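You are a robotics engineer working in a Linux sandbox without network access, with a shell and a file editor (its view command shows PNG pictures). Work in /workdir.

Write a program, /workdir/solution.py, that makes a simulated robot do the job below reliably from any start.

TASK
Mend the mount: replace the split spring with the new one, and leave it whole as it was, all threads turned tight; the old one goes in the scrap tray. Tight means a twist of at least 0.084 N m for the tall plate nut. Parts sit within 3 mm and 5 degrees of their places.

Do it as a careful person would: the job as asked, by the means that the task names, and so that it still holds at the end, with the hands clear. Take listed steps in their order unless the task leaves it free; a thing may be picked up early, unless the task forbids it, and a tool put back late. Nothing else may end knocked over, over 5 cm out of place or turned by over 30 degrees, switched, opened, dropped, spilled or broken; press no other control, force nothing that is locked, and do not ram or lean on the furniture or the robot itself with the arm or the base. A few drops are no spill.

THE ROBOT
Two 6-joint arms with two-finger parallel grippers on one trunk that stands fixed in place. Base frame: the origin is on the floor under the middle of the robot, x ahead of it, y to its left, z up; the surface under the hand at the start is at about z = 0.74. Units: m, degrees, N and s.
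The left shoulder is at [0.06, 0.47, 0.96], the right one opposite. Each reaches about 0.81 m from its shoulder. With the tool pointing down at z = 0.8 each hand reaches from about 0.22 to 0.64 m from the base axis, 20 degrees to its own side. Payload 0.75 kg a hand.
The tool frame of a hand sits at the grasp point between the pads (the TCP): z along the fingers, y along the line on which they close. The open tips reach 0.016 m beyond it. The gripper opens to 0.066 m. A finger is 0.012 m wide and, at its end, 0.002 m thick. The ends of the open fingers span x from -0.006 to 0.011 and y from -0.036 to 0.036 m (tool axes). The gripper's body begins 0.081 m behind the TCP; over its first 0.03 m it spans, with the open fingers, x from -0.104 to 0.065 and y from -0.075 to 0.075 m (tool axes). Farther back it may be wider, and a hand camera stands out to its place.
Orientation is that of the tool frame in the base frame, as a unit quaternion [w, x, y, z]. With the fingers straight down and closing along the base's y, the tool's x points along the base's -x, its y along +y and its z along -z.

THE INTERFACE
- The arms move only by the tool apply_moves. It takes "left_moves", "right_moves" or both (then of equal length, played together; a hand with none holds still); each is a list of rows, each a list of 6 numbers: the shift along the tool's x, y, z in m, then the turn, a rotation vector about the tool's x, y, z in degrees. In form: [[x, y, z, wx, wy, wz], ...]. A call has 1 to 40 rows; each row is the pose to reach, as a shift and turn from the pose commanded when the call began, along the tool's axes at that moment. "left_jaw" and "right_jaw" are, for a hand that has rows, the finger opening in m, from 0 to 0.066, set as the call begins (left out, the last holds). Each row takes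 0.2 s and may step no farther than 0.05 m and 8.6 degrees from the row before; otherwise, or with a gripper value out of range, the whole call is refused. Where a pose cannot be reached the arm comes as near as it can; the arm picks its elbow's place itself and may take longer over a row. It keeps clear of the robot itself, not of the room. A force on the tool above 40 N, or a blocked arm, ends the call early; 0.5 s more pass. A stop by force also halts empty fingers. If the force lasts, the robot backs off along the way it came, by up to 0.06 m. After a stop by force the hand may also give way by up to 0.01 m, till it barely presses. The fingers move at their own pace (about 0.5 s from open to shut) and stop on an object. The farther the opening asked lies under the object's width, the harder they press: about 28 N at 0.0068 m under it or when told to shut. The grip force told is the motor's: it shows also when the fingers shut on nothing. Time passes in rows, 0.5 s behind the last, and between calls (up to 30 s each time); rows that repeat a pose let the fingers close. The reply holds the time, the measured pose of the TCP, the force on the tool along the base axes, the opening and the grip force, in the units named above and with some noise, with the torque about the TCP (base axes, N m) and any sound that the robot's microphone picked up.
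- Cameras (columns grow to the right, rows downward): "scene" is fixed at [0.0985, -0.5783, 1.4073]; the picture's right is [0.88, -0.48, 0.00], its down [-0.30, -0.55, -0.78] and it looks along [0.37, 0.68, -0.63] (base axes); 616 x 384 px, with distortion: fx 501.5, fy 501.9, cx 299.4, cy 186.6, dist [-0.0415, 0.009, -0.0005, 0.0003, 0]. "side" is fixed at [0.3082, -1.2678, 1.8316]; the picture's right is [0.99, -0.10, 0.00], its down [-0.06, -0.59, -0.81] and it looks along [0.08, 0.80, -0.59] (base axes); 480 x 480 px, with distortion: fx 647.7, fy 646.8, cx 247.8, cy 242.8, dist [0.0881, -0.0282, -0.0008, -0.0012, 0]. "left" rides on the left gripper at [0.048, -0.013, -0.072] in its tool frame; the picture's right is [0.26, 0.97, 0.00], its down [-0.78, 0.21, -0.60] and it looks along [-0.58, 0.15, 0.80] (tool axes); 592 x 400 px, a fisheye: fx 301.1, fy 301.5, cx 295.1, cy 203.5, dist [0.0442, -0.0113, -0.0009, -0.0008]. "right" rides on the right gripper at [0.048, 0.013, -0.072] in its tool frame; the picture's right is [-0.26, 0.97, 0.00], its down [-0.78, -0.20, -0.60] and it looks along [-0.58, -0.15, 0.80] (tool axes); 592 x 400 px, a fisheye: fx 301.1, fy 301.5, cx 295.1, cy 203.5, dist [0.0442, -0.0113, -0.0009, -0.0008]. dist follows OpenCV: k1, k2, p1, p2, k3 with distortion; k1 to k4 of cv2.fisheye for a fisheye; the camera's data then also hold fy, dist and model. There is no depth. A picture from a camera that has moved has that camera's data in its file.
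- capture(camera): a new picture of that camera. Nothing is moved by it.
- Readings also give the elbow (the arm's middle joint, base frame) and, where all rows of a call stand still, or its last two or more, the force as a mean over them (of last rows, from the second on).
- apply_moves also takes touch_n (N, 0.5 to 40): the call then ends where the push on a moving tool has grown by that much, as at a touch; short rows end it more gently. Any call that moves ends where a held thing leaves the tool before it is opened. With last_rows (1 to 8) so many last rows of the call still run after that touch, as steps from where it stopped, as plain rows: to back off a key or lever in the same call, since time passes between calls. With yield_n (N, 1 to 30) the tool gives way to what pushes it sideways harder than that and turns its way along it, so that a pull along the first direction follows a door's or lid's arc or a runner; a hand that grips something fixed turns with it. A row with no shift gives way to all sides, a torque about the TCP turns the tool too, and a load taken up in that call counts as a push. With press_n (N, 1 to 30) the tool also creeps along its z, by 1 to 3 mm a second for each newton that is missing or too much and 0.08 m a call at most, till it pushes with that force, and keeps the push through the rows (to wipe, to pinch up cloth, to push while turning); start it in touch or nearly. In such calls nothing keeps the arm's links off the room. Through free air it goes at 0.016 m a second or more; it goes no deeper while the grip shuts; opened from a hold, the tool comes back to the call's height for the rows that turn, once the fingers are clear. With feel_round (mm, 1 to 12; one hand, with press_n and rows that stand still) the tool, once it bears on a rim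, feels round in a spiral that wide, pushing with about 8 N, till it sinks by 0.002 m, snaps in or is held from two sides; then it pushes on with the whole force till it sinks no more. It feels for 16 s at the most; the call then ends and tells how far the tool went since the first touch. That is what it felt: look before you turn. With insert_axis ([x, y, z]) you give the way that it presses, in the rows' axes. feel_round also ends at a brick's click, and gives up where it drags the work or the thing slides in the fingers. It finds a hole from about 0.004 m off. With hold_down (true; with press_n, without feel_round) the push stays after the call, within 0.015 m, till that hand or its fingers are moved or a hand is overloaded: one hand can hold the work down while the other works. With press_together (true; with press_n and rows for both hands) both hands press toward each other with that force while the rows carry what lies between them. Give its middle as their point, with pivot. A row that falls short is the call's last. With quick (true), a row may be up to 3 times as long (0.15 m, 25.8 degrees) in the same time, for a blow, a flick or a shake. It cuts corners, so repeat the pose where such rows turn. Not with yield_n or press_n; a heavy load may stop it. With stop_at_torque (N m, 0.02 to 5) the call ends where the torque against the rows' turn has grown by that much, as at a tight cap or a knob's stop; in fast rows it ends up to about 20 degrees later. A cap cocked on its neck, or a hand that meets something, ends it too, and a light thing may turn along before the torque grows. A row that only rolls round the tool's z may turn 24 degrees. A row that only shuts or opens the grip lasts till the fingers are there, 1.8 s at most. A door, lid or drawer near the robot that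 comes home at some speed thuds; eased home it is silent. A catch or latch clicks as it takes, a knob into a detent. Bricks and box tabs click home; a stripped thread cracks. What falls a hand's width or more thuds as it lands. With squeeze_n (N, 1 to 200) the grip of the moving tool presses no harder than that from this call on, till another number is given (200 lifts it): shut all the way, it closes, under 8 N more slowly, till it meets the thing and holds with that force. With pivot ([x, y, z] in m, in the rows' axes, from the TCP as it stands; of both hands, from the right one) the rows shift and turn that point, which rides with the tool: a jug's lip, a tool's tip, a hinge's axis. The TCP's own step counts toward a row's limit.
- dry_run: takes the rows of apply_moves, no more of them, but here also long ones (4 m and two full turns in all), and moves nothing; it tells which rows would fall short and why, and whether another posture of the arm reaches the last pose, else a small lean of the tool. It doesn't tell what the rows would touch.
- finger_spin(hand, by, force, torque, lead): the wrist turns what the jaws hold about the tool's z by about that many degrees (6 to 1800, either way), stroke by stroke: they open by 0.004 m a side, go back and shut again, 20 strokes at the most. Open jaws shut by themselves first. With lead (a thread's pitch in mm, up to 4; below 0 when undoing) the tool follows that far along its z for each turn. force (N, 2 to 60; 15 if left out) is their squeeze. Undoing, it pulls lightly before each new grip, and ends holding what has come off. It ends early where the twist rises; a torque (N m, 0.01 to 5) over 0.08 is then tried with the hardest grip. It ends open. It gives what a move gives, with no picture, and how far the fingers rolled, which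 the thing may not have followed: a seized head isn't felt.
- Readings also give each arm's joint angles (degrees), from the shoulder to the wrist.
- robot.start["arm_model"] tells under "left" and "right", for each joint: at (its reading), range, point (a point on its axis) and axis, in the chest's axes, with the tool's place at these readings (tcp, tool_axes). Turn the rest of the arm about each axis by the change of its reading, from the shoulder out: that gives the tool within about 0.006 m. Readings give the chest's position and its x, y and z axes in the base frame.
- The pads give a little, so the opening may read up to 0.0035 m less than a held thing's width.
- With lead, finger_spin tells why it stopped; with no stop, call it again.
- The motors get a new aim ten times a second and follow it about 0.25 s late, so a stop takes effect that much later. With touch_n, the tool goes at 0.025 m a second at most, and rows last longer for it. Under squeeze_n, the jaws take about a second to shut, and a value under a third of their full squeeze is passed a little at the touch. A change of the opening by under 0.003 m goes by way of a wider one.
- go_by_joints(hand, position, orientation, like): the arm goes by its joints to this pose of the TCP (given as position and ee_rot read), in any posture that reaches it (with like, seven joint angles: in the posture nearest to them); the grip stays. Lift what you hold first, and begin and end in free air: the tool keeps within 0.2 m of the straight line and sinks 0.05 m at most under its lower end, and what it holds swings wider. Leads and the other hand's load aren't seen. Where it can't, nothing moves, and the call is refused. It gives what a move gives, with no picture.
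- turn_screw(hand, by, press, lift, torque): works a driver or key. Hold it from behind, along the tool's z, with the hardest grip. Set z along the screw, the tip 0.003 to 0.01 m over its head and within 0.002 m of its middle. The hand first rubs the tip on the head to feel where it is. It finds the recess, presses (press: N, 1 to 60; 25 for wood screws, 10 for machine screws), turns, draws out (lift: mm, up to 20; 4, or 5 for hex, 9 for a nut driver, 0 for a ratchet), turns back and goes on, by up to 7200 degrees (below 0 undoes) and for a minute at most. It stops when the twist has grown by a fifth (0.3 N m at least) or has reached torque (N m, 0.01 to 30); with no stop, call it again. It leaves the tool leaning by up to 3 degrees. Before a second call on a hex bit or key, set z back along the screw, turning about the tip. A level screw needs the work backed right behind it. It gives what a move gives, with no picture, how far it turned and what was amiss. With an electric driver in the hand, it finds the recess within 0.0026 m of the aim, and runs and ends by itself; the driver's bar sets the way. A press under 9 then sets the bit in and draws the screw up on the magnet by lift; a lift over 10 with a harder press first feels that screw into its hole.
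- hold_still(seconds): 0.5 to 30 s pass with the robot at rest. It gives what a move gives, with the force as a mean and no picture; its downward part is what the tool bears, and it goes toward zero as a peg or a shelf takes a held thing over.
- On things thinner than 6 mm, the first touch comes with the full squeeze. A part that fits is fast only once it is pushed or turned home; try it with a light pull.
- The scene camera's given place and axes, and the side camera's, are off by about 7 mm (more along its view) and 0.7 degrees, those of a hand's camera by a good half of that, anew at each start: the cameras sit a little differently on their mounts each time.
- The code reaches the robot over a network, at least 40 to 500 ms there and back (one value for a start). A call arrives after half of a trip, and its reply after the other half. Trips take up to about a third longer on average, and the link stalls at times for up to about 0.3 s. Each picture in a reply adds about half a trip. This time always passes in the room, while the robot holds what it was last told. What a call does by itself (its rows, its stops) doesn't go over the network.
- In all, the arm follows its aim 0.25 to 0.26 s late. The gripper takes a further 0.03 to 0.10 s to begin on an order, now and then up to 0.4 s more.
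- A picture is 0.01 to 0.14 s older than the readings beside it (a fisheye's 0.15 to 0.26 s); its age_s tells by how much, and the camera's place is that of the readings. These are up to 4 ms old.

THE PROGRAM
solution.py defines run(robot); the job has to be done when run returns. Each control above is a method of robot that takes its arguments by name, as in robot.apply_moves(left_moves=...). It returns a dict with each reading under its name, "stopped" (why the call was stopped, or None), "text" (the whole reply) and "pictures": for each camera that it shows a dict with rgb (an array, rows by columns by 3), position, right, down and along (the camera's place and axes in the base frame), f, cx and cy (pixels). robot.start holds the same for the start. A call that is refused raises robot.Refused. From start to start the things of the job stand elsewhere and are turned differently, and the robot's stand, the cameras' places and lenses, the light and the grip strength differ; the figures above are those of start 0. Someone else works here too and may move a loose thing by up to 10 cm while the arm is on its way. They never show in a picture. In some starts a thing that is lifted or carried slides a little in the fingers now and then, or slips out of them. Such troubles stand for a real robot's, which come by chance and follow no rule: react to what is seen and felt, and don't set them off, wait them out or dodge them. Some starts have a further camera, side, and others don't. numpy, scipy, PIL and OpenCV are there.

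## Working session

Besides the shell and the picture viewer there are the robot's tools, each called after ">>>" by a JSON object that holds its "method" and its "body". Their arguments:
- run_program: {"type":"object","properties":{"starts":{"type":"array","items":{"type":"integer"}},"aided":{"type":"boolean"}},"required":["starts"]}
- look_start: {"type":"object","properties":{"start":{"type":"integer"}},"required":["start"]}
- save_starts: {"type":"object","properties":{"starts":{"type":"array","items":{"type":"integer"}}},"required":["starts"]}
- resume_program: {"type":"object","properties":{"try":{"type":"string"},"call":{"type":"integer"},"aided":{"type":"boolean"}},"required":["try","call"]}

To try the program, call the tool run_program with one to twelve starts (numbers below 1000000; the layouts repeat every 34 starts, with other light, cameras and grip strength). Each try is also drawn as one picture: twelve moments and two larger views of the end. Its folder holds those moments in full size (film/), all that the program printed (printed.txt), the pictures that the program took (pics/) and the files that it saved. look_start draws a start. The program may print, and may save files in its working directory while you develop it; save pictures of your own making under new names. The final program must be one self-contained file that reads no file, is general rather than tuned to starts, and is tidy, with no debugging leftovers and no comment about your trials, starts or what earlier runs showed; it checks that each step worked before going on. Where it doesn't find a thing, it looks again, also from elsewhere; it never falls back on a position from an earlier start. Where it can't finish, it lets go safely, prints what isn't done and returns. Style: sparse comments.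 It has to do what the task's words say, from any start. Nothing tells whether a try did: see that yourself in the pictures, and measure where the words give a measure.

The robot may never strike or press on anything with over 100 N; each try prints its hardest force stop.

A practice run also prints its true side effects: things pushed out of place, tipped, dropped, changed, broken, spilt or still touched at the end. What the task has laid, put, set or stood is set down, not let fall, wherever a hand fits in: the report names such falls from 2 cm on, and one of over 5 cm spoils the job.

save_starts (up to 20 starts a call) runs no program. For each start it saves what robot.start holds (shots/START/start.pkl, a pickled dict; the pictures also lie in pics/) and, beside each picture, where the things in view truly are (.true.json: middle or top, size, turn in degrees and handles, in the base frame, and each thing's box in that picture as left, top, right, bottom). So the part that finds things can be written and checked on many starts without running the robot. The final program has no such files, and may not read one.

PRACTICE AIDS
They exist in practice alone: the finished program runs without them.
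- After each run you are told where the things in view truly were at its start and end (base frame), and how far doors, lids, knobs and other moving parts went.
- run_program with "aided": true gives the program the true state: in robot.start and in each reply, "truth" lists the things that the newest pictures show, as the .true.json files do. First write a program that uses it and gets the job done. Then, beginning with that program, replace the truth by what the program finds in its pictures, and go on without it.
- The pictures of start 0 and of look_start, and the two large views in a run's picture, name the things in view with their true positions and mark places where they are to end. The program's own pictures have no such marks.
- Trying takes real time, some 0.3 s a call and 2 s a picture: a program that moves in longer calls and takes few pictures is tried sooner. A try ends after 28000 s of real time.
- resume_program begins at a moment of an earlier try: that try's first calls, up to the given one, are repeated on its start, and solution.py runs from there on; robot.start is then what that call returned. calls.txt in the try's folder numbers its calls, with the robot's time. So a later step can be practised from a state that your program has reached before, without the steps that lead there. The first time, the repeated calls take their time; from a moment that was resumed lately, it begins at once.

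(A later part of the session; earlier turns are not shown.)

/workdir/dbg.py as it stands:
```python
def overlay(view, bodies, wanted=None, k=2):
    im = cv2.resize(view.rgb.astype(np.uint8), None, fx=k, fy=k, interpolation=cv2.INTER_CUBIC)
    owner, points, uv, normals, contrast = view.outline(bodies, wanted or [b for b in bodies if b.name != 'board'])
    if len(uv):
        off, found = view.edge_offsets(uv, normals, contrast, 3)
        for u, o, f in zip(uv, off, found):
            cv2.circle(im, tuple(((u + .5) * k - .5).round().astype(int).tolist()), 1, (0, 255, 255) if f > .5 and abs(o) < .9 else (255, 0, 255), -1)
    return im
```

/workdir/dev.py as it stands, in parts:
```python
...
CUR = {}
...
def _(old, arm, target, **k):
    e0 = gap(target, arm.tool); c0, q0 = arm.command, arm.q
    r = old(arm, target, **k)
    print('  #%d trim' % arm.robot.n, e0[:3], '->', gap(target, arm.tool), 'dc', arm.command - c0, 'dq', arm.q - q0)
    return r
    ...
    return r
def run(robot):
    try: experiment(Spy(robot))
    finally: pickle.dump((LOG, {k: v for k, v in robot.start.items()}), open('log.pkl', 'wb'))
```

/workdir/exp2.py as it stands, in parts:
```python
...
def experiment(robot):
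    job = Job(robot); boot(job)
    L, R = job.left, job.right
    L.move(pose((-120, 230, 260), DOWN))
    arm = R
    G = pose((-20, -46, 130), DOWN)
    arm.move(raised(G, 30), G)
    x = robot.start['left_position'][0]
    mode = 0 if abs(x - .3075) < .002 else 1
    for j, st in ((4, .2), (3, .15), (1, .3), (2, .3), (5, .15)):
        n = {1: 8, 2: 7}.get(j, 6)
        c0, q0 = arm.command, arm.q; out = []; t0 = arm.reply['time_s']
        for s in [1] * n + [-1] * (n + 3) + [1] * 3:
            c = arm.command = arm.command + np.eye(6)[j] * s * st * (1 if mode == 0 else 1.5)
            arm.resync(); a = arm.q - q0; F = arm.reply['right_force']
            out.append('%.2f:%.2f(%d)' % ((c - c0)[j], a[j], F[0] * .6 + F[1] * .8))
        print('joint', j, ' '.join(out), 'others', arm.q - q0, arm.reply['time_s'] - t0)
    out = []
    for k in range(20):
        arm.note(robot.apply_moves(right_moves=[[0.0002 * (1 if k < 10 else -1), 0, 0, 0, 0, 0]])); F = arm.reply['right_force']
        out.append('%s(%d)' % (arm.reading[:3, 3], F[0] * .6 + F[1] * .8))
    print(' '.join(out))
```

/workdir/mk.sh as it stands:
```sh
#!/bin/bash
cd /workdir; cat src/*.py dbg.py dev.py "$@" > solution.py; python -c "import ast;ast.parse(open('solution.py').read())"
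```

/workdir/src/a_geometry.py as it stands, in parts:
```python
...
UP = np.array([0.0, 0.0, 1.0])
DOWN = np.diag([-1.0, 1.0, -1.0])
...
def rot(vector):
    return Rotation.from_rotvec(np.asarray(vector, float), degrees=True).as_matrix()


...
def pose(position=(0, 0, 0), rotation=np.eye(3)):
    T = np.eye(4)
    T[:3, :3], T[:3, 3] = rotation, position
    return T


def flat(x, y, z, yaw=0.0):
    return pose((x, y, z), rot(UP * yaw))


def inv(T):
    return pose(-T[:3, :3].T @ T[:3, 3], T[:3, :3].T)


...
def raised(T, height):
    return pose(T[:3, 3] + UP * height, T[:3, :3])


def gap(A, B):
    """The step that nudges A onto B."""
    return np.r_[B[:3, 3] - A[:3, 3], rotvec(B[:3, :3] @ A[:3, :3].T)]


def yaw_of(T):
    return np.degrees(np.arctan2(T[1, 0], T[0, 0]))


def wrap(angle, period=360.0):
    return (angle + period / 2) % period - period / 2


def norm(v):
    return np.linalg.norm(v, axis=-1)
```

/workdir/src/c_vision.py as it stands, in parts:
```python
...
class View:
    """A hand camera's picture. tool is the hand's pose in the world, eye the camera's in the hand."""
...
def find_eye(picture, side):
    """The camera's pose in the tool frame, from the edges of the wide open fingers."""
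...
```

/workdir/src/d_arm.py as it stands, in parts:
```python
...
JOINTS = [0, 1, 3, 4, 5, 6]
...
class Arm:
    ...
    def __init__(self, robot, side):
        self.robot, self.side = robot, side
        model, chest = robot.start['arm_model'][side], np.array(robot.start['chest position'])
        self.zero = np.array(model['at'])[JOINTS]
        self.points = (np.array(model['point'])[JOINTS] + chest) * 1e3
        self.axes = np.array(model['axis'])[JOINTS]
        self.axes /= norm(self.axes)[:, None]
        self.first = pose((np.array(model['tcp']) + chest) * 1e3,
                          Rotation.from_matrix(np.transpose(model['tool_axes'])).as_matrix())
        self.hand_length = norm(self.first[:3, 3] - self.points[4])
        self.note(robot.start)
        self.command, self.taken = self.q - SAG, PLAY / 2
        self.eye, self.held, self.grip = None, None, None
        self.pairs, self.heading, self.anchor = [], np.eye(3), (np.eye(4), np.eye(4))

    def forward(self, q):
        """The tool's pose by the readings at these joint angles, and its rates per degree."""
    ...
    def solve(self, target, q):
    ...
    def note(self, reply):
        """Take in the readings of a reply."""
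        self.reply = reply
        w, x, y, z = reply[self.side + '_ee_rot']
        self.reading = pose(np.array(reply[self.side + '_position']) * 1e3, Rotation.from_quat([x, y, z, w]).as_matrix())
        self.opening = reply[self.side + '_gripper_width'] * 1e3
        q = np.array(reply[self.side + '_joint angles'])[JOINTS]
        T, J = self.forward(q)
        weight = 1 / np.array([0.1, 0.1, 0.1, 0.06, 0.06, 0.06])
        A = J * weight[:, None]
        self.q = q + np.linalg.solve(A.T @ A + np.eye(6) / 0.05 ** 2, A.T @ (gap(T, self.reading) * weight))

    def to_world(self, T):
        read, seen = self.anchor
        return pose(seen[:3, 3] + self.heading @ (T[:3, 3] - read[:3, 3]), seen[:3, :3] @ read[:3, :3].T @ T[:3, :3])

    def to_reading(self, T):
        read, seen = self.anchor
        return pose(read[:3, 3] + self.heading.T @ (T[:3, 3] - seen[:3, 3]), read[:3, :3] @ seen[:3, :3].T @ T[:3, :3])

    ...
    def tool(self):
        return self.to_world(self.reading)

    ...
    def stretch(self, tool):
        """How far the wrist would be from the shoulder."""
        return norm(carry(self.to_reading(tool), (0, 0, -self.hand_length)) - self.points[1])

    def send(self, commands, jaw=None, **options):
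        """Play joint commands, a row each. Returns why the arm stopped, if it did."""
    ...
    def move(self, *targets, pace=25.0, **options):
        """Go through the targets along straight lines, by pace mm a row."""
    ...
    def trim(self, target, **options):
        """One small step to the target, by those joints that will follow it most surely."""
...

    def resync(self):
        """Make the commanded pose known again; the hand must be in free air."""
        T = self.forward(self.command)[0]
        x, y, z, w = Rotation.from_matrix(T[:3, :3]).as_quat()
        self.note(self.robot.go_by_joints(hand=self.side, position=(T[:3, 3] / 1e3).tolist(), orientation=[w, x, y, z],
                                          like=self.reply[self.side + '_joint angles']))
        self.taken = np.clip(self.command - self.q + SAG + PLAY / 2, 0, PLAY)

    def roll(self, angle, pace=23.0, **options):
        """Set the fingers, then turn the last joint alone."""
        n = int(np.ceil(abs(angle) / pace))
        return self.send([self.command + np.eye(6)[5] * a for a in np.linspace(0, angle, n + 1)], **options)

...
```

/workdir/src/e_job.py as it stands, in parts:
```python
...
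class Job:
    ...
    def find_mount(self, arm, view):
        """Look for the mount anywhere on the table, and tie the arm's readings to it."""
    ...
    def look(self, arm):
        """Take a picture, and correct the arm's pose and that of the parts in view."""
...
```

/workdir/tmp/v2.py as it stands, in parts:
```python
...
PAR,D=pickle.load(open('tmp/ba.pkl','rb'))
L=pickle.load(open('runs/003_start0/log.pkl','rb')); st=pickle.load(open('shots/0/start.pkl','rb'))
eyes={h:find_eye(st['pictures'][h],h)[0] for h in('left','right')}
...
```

```bash
cd /workdir && for s in 0 14; do cat runs/009_start$s/printed.txt | cut -c1-170; echo; done
```

```text
left eye 0.9765625 found True [-141.85  155.73  329.42]
right eye 0.9609375 found True [-173.22 -129.67  332.03]
  #5 look right at [-15.88 -53.42 120.86] corr [ 3.78 -5.4  -0.88  0.52  0.08 -0.07] 189/220 70/88 9/9 6/10 34/34 52/53 52/52 0/0 0.3s
  #7 look right at [-18.89 -43.7   96.47] corr [ 0.15 -0.59  0.31 -0.06  0.07 -0.13] 147/187 66/69 6/6 10/12 49/52 53/53 52/52 2/2 0.2s
  #8 trim [ 1.11  2.3  10.87] -> [ 0.7   0.9   0.77 -0.88 -0.03 -0.26] dc [ 0.    1.09  0.   -0.17  0.    0.  ] dq [ 0.12  1.05 -0.08 -0.52 -0.13  0.37]
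  #9 trim [0.7  0.9  6.77] -> [-0.61 -0.59 -2.13 -1.56  0.54  0.43] dc [ 0.    0.65  0.    0.    0.   -0.54] dq [ 0.01  0.98 -0.2   0.01  0.18 -0.63]
  #10 trim [-0.61 -0.59  0.87] -> [-0.5   0.01 -1.03 -1.69  0.65 -0.03] dc [ 0.    0.25 -0.32  0.    0.    0.68] dq [ 0.02  0.44 -0.5   0.03  0.19  0.37]
  #11 trim [-0.5   0.01 -0.03] -> [-0.5   0.11 -0.03 -1.69  0.65 -0.03] dc [ 0.    0.    0.   -0.11  0.    0.  ] dq [ 0.01  0.05 -0.1   0.    0.07  0.  ]
  #12 look right at [-20.21 -45.81  76.  ] corr [0.29 0.08 0.44 0.07 0.2  0.01] 116/163 70/71 5/5 4/4 46/48 53/53 52/53 0/0 0.2s
ERR [-0.21  0.19  0.4  -1.62  0.85 -0.01] stretch 574.3303361762433
#13 shut [-0.21  0.29  0.4 ] q6 53.4 c6 53.6 open 12.2 27.8 [-6.6, -10.2, 1.1] [0.35, -0.03, 0.01] 22.4
#14 loosen [-0.21  0.19  0.4 ] q6 51.3 c6 50.6 open 12.2 28.0 [-9.7, -11.7, 1.1] [0.23, -0.22, -0.03] 23.6
#15 loosen [-0.11  0.29  0.4 ] q6 48.0 c6 47.6 open 12.2 28.0 [-3.4, -5.7, 3.4] [0.18, 0.03, -0.09] 24.9
#16 loosen [-0.21  0.19  0.4 ] q6 45.1 c6 44.6 open 12.2 27.7 [-5.7, -7.4, 2.0] [0.23, 0.1, -0.09] 26.1
#17 loosen [-0.11  0.19  0.4 ] q6 42.0 c6 41.6 open 12.2 28.1 [-9.9, -12.5, 1.2] [0.27, -0.19, 0.03] 27.4
#18 loosen [-0.11  0.19  0.3 ] q6 39.2 c6 38.6 open 12.2 27.9 [-7.6, -9.3, 2.4] [0.29, -0.02, -0.06] 28.6
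#19 loosen [-0.11  0.09  0.4 ] q6 35.9 c6 35.6 open 12.2 27.4 [-7.6, -10.5, 1.2] [0.18, -0.2, 0.02] 29.9
#20 first [1.09 0.58 0.8 ] q6 -167.5 c6 -168.0 open 12.1 28.2 [4.1, 5.4, 4.2] [0.01, -0.07, -0.02] 32.9
#21 back [-0.91  1.19 -1.1 ] q6 131.4 c6 132.0 open 22.1 0.1 [2.5, 4.8, 2.0] [-0.16, 0.07, 0.01] 36.8
#22 turn 521 [ 0.59  0.48 -0.9 ] q6 -167.3 c6 -168.0 open 12.2 14.6 [0.6, -0.8, 2.5] [0.09, -0.03, -0.04] 40.9
#23 back [-1.22 -0.11 -1.1 ] q6 131.6 c6 132.0 open 22.5 0.0 [-9.6, -10.6, 0.7] [0.14, -0.12, 0.01] 44.8
  #24 look right at [-20.98 -46.01  74.77] corr [ 0.23  0.1   0.27 -0.22  0.08  0.1 ] 87/141 27/27 11/19 0/0 16/53 9/9 0/0 0/0 0.2s
#25 turn 821 [ 0.22  0.38 -0.03] q6 -167.5 c6 -168.0 open 12.2 15.3 [1.9, 2.3, 4.8] [-0.16, 0.17, 0.0] 49.6
#26 back [-0.08  1.28 -0.63] q6 131.8 c6 132.0 open 22.6 0.0 [-3.5, -3.9, 0.6] [0.05, -0.06, -0.03] 53.7
#27 turn 1121 [ 0.42  0.18 -0.73] q6 -167.3 c6 -168.0 open 12.5 15.3 [-4.3, -6.3, 0.7] [0.1, -0.05, -0.02] 57.8
#28 back [-6.26  6.11 -1.63] q6 131.5 c6 132.0 open 22.2 0.0 [7.6, 12.9, 6.0] [-0.18, 0.01, 0.04] 61.9
#29 turn 1421 [ 2.72  1.68 -0.93] q6 -167.7 c6 -168.0 open 10.8 12.3 [-1.4, -3.1, 0.3] [0.06, -0.12, -0.01] 66.1
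#30 pull [-3.09 -1.31 -0.53] q6 -167.7 c6 -168.0 open 10.8 12.9 [-4.7, -6.0, -15.3] [0.26, -0.32, -0.01] 67.6
#31 relax [-2.99 -1.01 -1.63] q6 -168.0 c6 -168.0 open 10.8 13.2 [-14.7, -19.0, 0.6] [0.2, -0.05, -0.03] 68.6
#32 back [-7.66  5.71 -1.83] q6 131.5 c6 132.0 open 22.3 0.6 [-2.9, -0.9, 0.7] [-0.09, 0.18, 0.01] 72.5
  #33 look right at [-19.11 -34.78  73.36] corr [ 8.55  5.51 -0.41  0.01  0.05  2.02] 82/123 34/35 7/12 0/0 17/52 0/0 0/0 0/0 0.2s
#34 turn 1721 [-6.83 17.9  -1.94] q6 -167.0 c6 -168.0 open 7.5 0.1 [-1.2, 5.5, 2.5] [0.03, -0.09, -0.03] 77.4
#35 pull [-5.22 15.1   4.76] q6 -167.8 c6 -167.9 open 7.7 0.1 [0.4, 6.5, -6.7] [0.2, -0.12, -0.06] 78.9
  #36 look right at [-25.94 -31.17  80.45] corr [-0.72 -0.27  0.09 -0.06 -0.14  0.14] 105/131 23/24 17/19 7/8 0/0 51/52 52/52 0/0 0.2s
  #38 look right at [-13.47 -40.02 106.11] corr [-0.05  0.41 -0.04  0.08  0.03  0.12] 131/160 45/47 10/10 11/12 30/36 52/53 0/0 0.2s
   #39 apply_moves t=84.1 stopped=None | right hand out of reach, approached as far as the arm can: row 3 (row 3: joint 6 at its end (1 is at the shoulder); short by 0.00
  #40 look right at [-22.13 -39.3  105.57] corr [ 0.24 -0.45 -0.24 -0.03 -0.06 -0.07] 131/156 28/29 25/31 5/6 48/48 25/26 0/0 0.2s
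   #41 apply_moves t=86.1 stopped=None | right hand out of reach, approached as far as the arm can: row 1 (row 1: joint 6 at its end (1 is at the shoulder); short by 0.01
  #42 look right at [-22.33 -39.4  106.09] corr [ 0.01  0.1   0.02 -0.   -0.02 -0.07] 130/157 27/29 26/31 5/6 48/48 25/25 0/0 0.1s
   #43 apply_moves t=87.9 stopped=None | right hand out of reach, approached as far as the arm can: row 1 (row 1: joint 6 at its end (1 is at the shoulder); short by 0.00
   #44 apply_moves t=89.3 stopped=None | right hand out of reach, approached as far as the arm can: row 2 (row 2: joint 6 at its end (1 is at the shoulder); short by 0.00
  #45 look right at [-24.12 -38.84 106.93] corr [ 0.11 -0.53  0.04  0.06 -0.05 -0.07] 130/157 29/29 25/31 5/6 51/51 22/22 0/0 0.1s
down [  95.88    1.16   89.33   -0.64   -2.97 -127.49] [13.6, 17.7, -1.2]
  #47 look right at [-24.33 -39.21 107.35] corr [ 0.09  0.04  0.03 -0.13  0.1   0.1 ] 161/187 28/29 25/37 5/6 0/0 51/51 21/21 0/0 0.2s
   #48 apply_moves t=93.7 stopped=None | right hand out of reach, approached as far as the arm can: row 4 (row 4: joint 6 at its end (1 is at the shoulder); short by 0.00
  #49 look right at [-11.71 -14.55 136.94] corr [-1.31  0.12 -0.32 -0.13 -0.14  0.15] 208/270 55/57 18/30 6/8 0/0 52/52 47/55 0/0 0.2s

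left eye 0.96875 found True [-99.6  162.63 321.37]
right eye 0.9765625 found True [-129.35 -118.49  312.15]
  #5 look right at [-18.73 -38.07 123.62] corr [-0.39  6.95  1.97 -0.12  0.1  -0.34] 248/309 72/97 10/10 7/11 55/62 51/54 48/53 0/0 0.3s
  #7 look right at [-21.99 -46.47  94.85] corr [-0.21  1.36  1.63 -0.15 -0.1  -0.22] 177/238 57/72 4/5 6/9 52/53 52/53 51/52 0/0 0.3s
  #8 trim [-1.99 -0.47  9.25] -> [-0.98  0.01  0.65  0.75 -0.62 -0.13] dc [-0.15  0.    1.81  0.   -3.   -0.19] dq [-0.08 -0.22  2.11  0.04 -3.2  -0.07]
  #9 trim [-0.98  0.01  6.65] -> [-0.68  0.01  0.45  1.31 -1.1  -0.14] dc [-0.09  0.    1.32  0.   -2.09 -0.15] dq [-0.04 -0.07  1.38 -0.   -2.03  0.  ]
  #10 trim [-0.68  0.01  3.45] -> [ 0.94  1.08  2.35  1.87 -1.57 -0.15] dc [-0.06  0.    0.69  0.   -1.13 -0.14] dq [-0.06 -0.02  0.27 -0.03 -0.95 -0.01]
  #11 trim [0.94 1.08 3.35] -> [ 0.33  0.49  1.25  1.99 -1.58 -0.15] dc [ 0.    0.    0.67  0.   -0.57  0.  ] dq [ 0.   -0.18  0.78  0.03 -0.79  0.  ]
  #12 look right at [-18.82 -46.43  74.32] corr [ 0.85 -0.92 -2.53  0.15  0.09 -0.04] 153/204 55/67 5/5 6/6 52/53 53/53 54/54 0/0 0.2s
ERR [ 1.18 -0.43 -1.28  2.13 -1.49 -0.19] stretch 551.4197890312529
#13 shut [ 1.17 -0.53 -1.08] q6 52.0 c6 51.8 open 12.5 33.1 [7.8, 10.5, 0.0] [-0.38, 0.19, -0.01] 18.1
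#14 loosen [ 1.18 -0.43 -1.08] q6 49.7 c6 48.8 open 12.2 33.2 [8.5, 12.9, -0.2] [-0.38, 0.17, -0.08] 19.1
#15 loosen [ 1.08 -0.43 -1.08] q6 46.2 c6 45.8 open 12.2 33.1 [6.4, 11.8, -1.1] [-0.39, 0.18, -0.07] 20.1
#16 loosen [ 1.08 -0.33 -1.08] q6 43.4 c6 42.8 open 12.2 32.7 [1.8, 3.6, 0.1] [-0.21, 0.01, -0.04] 21.1
#17 loosen [ 1.08 -0.33 -1.08] q6 40.2 c6 39.8 open 12.2 32.9 [1.6, 3.1, 0.2] [-0.3, -0.01, -0.03] 22.0
#18 loosen [ 0.98 -0.23 -1.08] q6 36.9 c6 36.8 open 12.2 32.9 [1.6, 3.7, 0.3] [-0.33, -0.03, -0.01] 23.0
#19 loosen [ 0.98 -0.23 -0.98] q6 34.2 c6 33.8 open 12.2 32.8 [1.2, 3.1, -0.5] [-0.12, -0.03, 0.01] 24.0
#20 first [-0.63 -0.8  -0.28] q6 -167.7 c6 -168.0 open 12.1 33.0 [-0.7, 0.9, 0.2] [0.12, -0.07, -0.01] 26.5
#21 back [ 2.46 -1.65  0.22] q6 131.5 c6 132.0 open 21.9 0.0 [6.7, 10.0, -1.5] [-0.15, 0.15, -0.05] 30.3
#22 turn 519 [-0.63 -0.9   0.72] q6 -167.4 c6 -168.0 open 12.1 24.5 [0.5, 0.9, -0.4] [0.06, 0.08, 0.01] 34.2
#23 back [ 2.16 -1.75  1.22] q6 131.6 c6 132.0 open 22.3 0.0 [1.1, 1.3, -2.0] [0.12, -0.1, 0.02] 38.0
  #24 look right at [-18.15 -47.93  76.74] corr [-0.31 -0.19 -0.08 -0.17  0.08  3.36] 101/155 32/33 12/15 0/0 10/48 15/16 0/0 0/0 0.2s
#25 turn 819 [-1.15 -1.43  1.84] q6 -167.4 c6 -168.0 open 12.4 24.2 [-2.7, -3.5, 0.3] [0.08, -0.03, -0.04] 42.3
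#26 back [ 2.05 -2.23  2.04] q6 131.7 c6 132.0 open 22.0 0.1 [-2.2, -4.5, -1.2] [0.13, -0.04, 0.03] 46.2
#27 turn 1119 [-0.95 -1.53  2.84] q6 -167.4 c6 -168.0 open 12.2 29.0 [0.8, 1.7, 2.4] [-0.01, 0.03, 0.02] 50.0
#28 back [ 2.75 -1.74  2.74] q6 131.8 c6 132.0 open 22.2 0.0 [1.6, 2.3, -0.8] [-0.2, 0.14, -0.03] 53.7
#29 turn 1419 [-0.05 -0.83  3.14] q6 -167.6 c6 -168.0 open 12.1 24.8 [-7.1, -7.9, 1.5] [0.05, 0.12, -0.03] 57.7
#30 pull [-1.15 -2.93  3.24] q6 -167.9 c6 -167.7 open 12.1 25.0 [-5.5, -7.8, -10.1] [0.14, -0.1, 0.01] 58.9
#31 relax [-0.65 -2.93  2.94] q6 -168.0 c6 -168.0 open 12.0 24.1 [1.4, 3.9, 5.9] [-0.36, 0.22, -0.06] 59.6
#32 back [ 3.45 -2.74  2.74] q6 131.8 c6 132.0 open 22.4 0.6 [3.1, 2.4, -0.2] [-0.23, 0.17, -0.03] 63.4
  #33 look right at [-16.07 -46.9   78.57] corr [ 0.49  1.84  0.24 -0.04  0.11  0.84] 105/159 35/35 12/14 0/0 8/41 10/11 0/0 0/0 0.2s
#34 turn 1719 [1.33 0.29 3.07] q6 -167.6 c6 -168.0 open 12.0 24.5 [-2.6, -1.7, 0.2] [-0.21, 0.16, -0.03] 67.8
#35 pull [-0.26 -1.51  3.37] q6 -168.1 c6 -168.0 open 12.0 24.4 [-7.7, -10.0, -12.3] [0.16, -0.22, 0.02] 69.0
#36 relax [ 0.04 -1.61  3.27] q6 -168.1 c6 -168.0 open 12.0 24.0 [2.0, 4.9, 7.2] [-0.38, 0.12, 0.01] 69.8
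#37 back [ 2.44 -1.6   2.37] q6 131.6 c6 132.0 open 22.2 0.9 [-0.6, -0.2, 0.1] [-0.16, 0.01, 0.02] 73.5
#38 turn 2019 [ 0.84 -1.61  2.67] q6 -167.7 c6 -168.0 open 12.2 23.0 [-6.9, -10.1, 0.4] [0.17, -0.06, -0.02] 77.5
#39 pull [ 0.34 -1.71  3.17] q6 -167.9 c6 -168.1 open 12.2 24.0 [-0.4, 0.4, -9.0] [-0.21, 0.12, -0.02] 78.7
#40 relax [ 0.74 -1.61  3.07] q6 -167.9 c6 -168.0 open 12.2 23.9 [-1.7, -3.0, 4.9] [0.02, 0.09, -0.05] 79.5
#41 back [ 2.44 -1.1   2.87] q6 131.6 c6 132.0 open 22.5 0.2 [-3.6, -3.6, -0.8] [-0.04, 0.07, -0.01] 83.2
#42 turn 2319 [0.73 0.49 4.27] q6 -167.5 c6 -168.0 open 12.1 33.1 [0.2, 1.0, 2.5] [0.01, 0.09, -0.05] 87.1
#43 pull [-0.07 -0.61  4.57] q6 -168.1 c6 -167.9 open 12.0 32.9 [-5.1, -6.0, -11.5] [0.1, -0.06, -0.03] 88.3
#44 relax [ 0.13 -0.61  4.47] q6 -168.0 c6 -168.0 open 12.0 32.7 [1.1, 1.3, 2.7] [-0.44, 0.18, -0.01] 89.1
#45 back [2.53 0.3  2.97] q6 131.8 c6 132.0 open 22.3 0.1 [2.1, 2.5, 0.8] [-0.19, 0.17, -0.04] 92.8
#46 turn 2619 [1.53 0.39 4.47] q6 -167.8 c6 -168.0 open 12.5 24.9 [-6.9, -7.8, 0.1] [0.23, -0.12, 0.01] 96.8
#47 pull [2.83 1.   9.27] q6 -168.0 c6 -167.8 open 12.5 25.1 [-3.3, -3.2, -2.7] [0.18, -0.16, 0.02] 98.0
#48 relax [4.03 2.3  7.27] q6 -168.0 c6 -168.0 open 12.5 24.6 [3.7, 5.5, 0.6] [-0.24, 0.13, 0.02] 98.7
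#49 back [4.53 1.   6.47] q6 131.7 c6 132.0 open 22.4 0.1 [2.5, 3.5, 1.0] [-0.2, 0.07, 0.0] 102.5
#50 turn 2919 [1.83 0.1  4.97] q6 -167.9 c6 -168.0 open 8.5 0.0 [-4.9, -6.4, 1.0] [-0.16, -0.02, 0.04] 106.1
#51 pull [ 2.53  0.7  10.27] q6 -168.0 c6 -167.9 open 8.5 0.0 [-2.6, -3.9, -3.1] [0.27, -0.07, -0.02] 107.3
  #52 look right at [-19.2  -45.91  85.72] corr [-1.73 -0.61 -0.16  0.07  0.06 -4.06] 134/164 47/49 10/10 10/15 0/9 14/31 52/52 0/0 0.2s
  #54 look right at [-20.59 -47.61 101.84] corr [-0.48 -0.91 -0.88 -0.1   0.14 -0.06] 145/178 49/50 12/13 10/14 7/30 51/53 0/0 0.2s
   #55 apply_moves t=111.1 stopped=None | right hand out of reach, approached as far as the arm can: row 3 (row 3: joint 6 at its end (1 is at the shoulder); short by 0.0
  #56 look right at [-29.03 -45.7  103.89] corr [ 0.43  0.37  0.85  0.25 -0.1  -0.12] 138/165 48/50 16/17 6/7 9/34 33/33 0/0 0.2s
   #57 apply_moves t=112.2 stopped=None | right hand out of reach, approached as far as the arm can: row 1 (row 1: joint 6 at its end (1 is at the shoulder); short by 0.0
  #58 look right at [-29.25 -45.8  104.19] corr [-0.22 -0.3   0.01 -0.15  0.15  0.1 ] 136/164 38/39 24/26 5/7 8/34 30/32 0/0 0.2s
   #59 apply_moves t=113.7 stopped=None | right hand out of reach, approached as far as the arm can: row 2 (row 2: joint 6 at its end (1 is at the shoulder); short by 0.0
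   #60 apply_moves t=114.6 stopped=None | right hand out of reach, approached as far as the arm can: row 2 (row 2: joint 6 at its end (1 is at the shoulder); short by 0.0
  #61 look right at [-34.16 -44.03 106.08] corr [-0.84  0.01 -0.11 -0.09  0.   -0.  ] 134/163 27/28 35/36 7/10 8/34 24/24 0/0 0.2s
down [  85.84   -4.03   88.48    2.46   -0.02 -130.61] [8.3, 12.3, -1.2]
  #63 look right at [-34.5  -43.2  106.35] corr [ 0.45 -0.08  0.17  0.11 -0.09  0.07] 165/195 27/28 33/35 7/10 0/0 7/34 24/24 0/0 0.2s
  #65 look right at [-22.13 -25.98 153.57] corr [-0.1  -0.4  -0.08  0.08  0.23  0.23] 229/266 54/57 31/32 6/6 0/0 10/35 11/49 0/0 0.2s
```

```bash
cd /workdir && python - <<'EOF'
s=open('src/d_arm.py').read()
s=s.replace('''    def resync(self):''','''    def settle(self, target, across=0.7, height=1.3, tries=6):
        """Trim till the tool lies that near to the target."""
        for _ in range(tries):
            error = gap(self.tool, target)
            if norm(error[:2]) < across and abs(error[2]) < height and norm(error[3:]) < 3:
                return True
            self.trim(target)
        return False

    def roll_for(self, target):
        """The last joint's angle at this pose."""
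        turn = yaw_of(inv(self.tool) @ target)
        return wrap(self.solve(self.to_reading(target), self.q + np.eye(6)[5] * turn * self.hand)[5])

    def resync(self):''')
s=s.replace("        self.hand_length =","        self.hand = np.sign(self.axes[5] @ self.first[:3, 2])\n        self.hand_length =")
s=s.replace('''        """Set the fingers, then turn the last joint alone."""
        n = int(np.ceil(abs(angle) / pace))
        return self.send([self.command + np.eye(6)[5] * a''','''        """Set the fingers, then turn the last joint alone; clockwise from above is positive."""
        n = int(np.ceil(abs(angle) / pace))
        return self.send([self.command + np.eye(6)[5] * a''')
open('src/d_arm.py','w').write(s)
import pickle
T={}
for k in range(34):
    r=pickle.load(open(f'shots/{k}/start.pkl','rb')); T[k]=r['left_position']+r['right_position']
s=open('dev.py').read()
s=s.replace("def run(robot):","STARTS = %r\ndef start_id(robot):\n    p = np.r_[robot.start['left_position'], robot.start['right_position']]\n    return min(STARTS, key=lambda k: norm(p - STARTS[k]))\ndef run(robot):"%T)
s=s.replace("    print('  #%d trim'","    if CUR.get('verbose'): print('  #%d trim'")
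open('dev.py','w').write(s)
m=pickle.load(open('shots/0/start.pkl','rb'))['arm_model']
EOF
python - <<'EOF'
import re
s=open('/workdir/src/d_arm.py').read()
# make the last joint positive along the tool's z for both arms
s=s.replace("""        self.hand = np.sign(self.axes[5] @ self.first[:3, 2])
""","""        self.signs = np.r_[np.ones(5), np.sign(self.axes[5] @ self.first[:3, 2])]
        self.axes, self.zero = self.axes * self.signs[:, None], self.zero * self.signs
""")
s=s.replace("q = np.array(reply[self.side + '_joint angles'])[JOINTS]","q = np.array(reply[self.side + '_joint angles'])[JOINTS] * self.signs")
s=s.replace("np.eye(6)[5] * turn * self.hand","np.eye(6)[5] * turn")
open('/workdir/src/d_arm.py','w').write(s)
EOF
cat > common.py <<'EOF'
def boot(job):
    for arm in (job.left, job.right):
        pic = job.robot.start['pictures'][arm.side]
        arm.eye, ok = find_eye(pic, arm.side)
        f = job.find_mount(arm, View(pic, arm.reading, arm.eye, arm.opening))
        if not f: print(arm.side, 'eye', ok, 'found', f, arm.tool[:3, 3])
        arm.resync()
def st(arm, G, tag):
    r = arm.reply; s = arm.side
    print('#%d' % arm.robot.n, tag, gap(G, arm.tool)[:3], 'q6 %.1f lag %.1f' % (arm.q[5], arm.command[5] - arm.q[5]), 'open %.1f' % arm.opening, r[s + '_gripper_force'], r[s + '_force'], r[s + '_ft_torque'][2])
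def nut_pose(arm, centre, lean=None, yaw=0):
    """tool pose with the axis through the nut's middle"""
    out = (centre - arm.to_world(pose(arm.points[1]))[:3, 3]) * [1, 1, 0]; out /= norm(out)
    for a in (np.arange(0, 20, .5) if lean is None else [lean]):
        G = pose(centre, rot(np.cross(out, UP) * a) @ rot(UP * yaw) @ DOWN) @ pose((0, 0, -14))
        if arm.stretch(G) < 597: break
    return G, a
def rolled(arm, G):
    return G @ flat(0, 0, 0, yaw_of(inv(G) @ arm.tool))
EOF
cat > exp1.py <<'EOF'
def experiment(robot):
    job = Job(robot); boot(job); sid = start_id(robot)
    L, R = job.left, job.right
    L.move(pose((-120, 230, 260), DOWN))
    arm = R; nut = job.nuts[1 if sid in (1, 3) else 0]
    c0 = nut.pose[:3, 3] + [0, 0, 5.5]
    G, lean = nut_pose(arm, c0)
    arm.move(raised(nut_pose(arm, c0 + UP * 70)[0], 0), raised(nut_pose(arm, c0 + UP * 45)[0], 0), jaw=66); job.look(arm)
    G, lean = nut_pose(arm, c0); print('lean', lean)
    arm.move(raised(G, 20), pace=10, jaw=26); job.look(arm)
    arm.trim(raised(G, 10)); arm.trim(raised(G, 3)); arm.settle(G); job.look(arm); arm.settle(G)
    st(arm, G, 'at'); print(arm.q)
    total = 168 + arm.command[5]
    arm.roll(-total, jaw=0); st(arm, G, 'first %d' % total)
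    pitch = 1.0
    job.parts[nut] = [1e-3, 1e-3, 2, 1e-3, 1e-3, 20]
    for k in range(16):
        rise = pitch * total / 360
        if total > 2100:
            c, t, z = arm.command, arm.taken, arm.tool[2, 3]
            arm.move(raised(arm.tool, 7), pace=4); st(arm, G, 'pull')
            if arm.tool[2, 3] > z + 2.5: break
            arm.send([c]); arm.taken = t
        a = 300 if total < 1900 else 120 if total < 2200 else 60
        arm.roll(a, jaw=26)
        nut.pose = flat(*c0[:2], 58 + rise, total)
        if k in (2, 4, 6):
            job.look(arm); print('nut', total, nut.pose[2, 3] - 58, yaw_of(nut.pose) - wrap(total))
        st(arm, raised(G, rise), 'back'); arm.settle(raised(rolled(arm, G), rise), 1.2, 1.3, 3)
        arm.roll(-a, jaw=8); total += a; st(arm, raised(G, rise), 'turn %d' % total)
    arm.held, arm.grip = nut, pose((0, 0, 19.5), DOWN)
    arm.move(raised(arm.tool, 15), pace=5); job.look(arm)
    arm.roll(30); job.look(arm)
    H = raised(rolled(arm, G), 8)
    arm.trim(raised(H, 8)); arm.settle(raised(H, 3)); job.look(arm); arm.settle(raised(H, 3)); st(arm, H, 'hover')
    for k in range(4):
        arm.send([arm.command + np.linalg.solve(arm.forward(arm.q)[1], [0, 0, -3, 0, 0, 0])]); st(arm, H, 'down')
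    job.look(arm)
    for k in range(5):
        arm.roll(60); st(arm, H, 'on')
    job.look(arm)
    c, t = arm.command, arm.taken
    arm.move(raised(arm.tool, 7), pace=4); st(arm, H, 'pull'); job.look(arm)
EOF
./mk.sh common.py exp1.py
```

```text
(no output)
```

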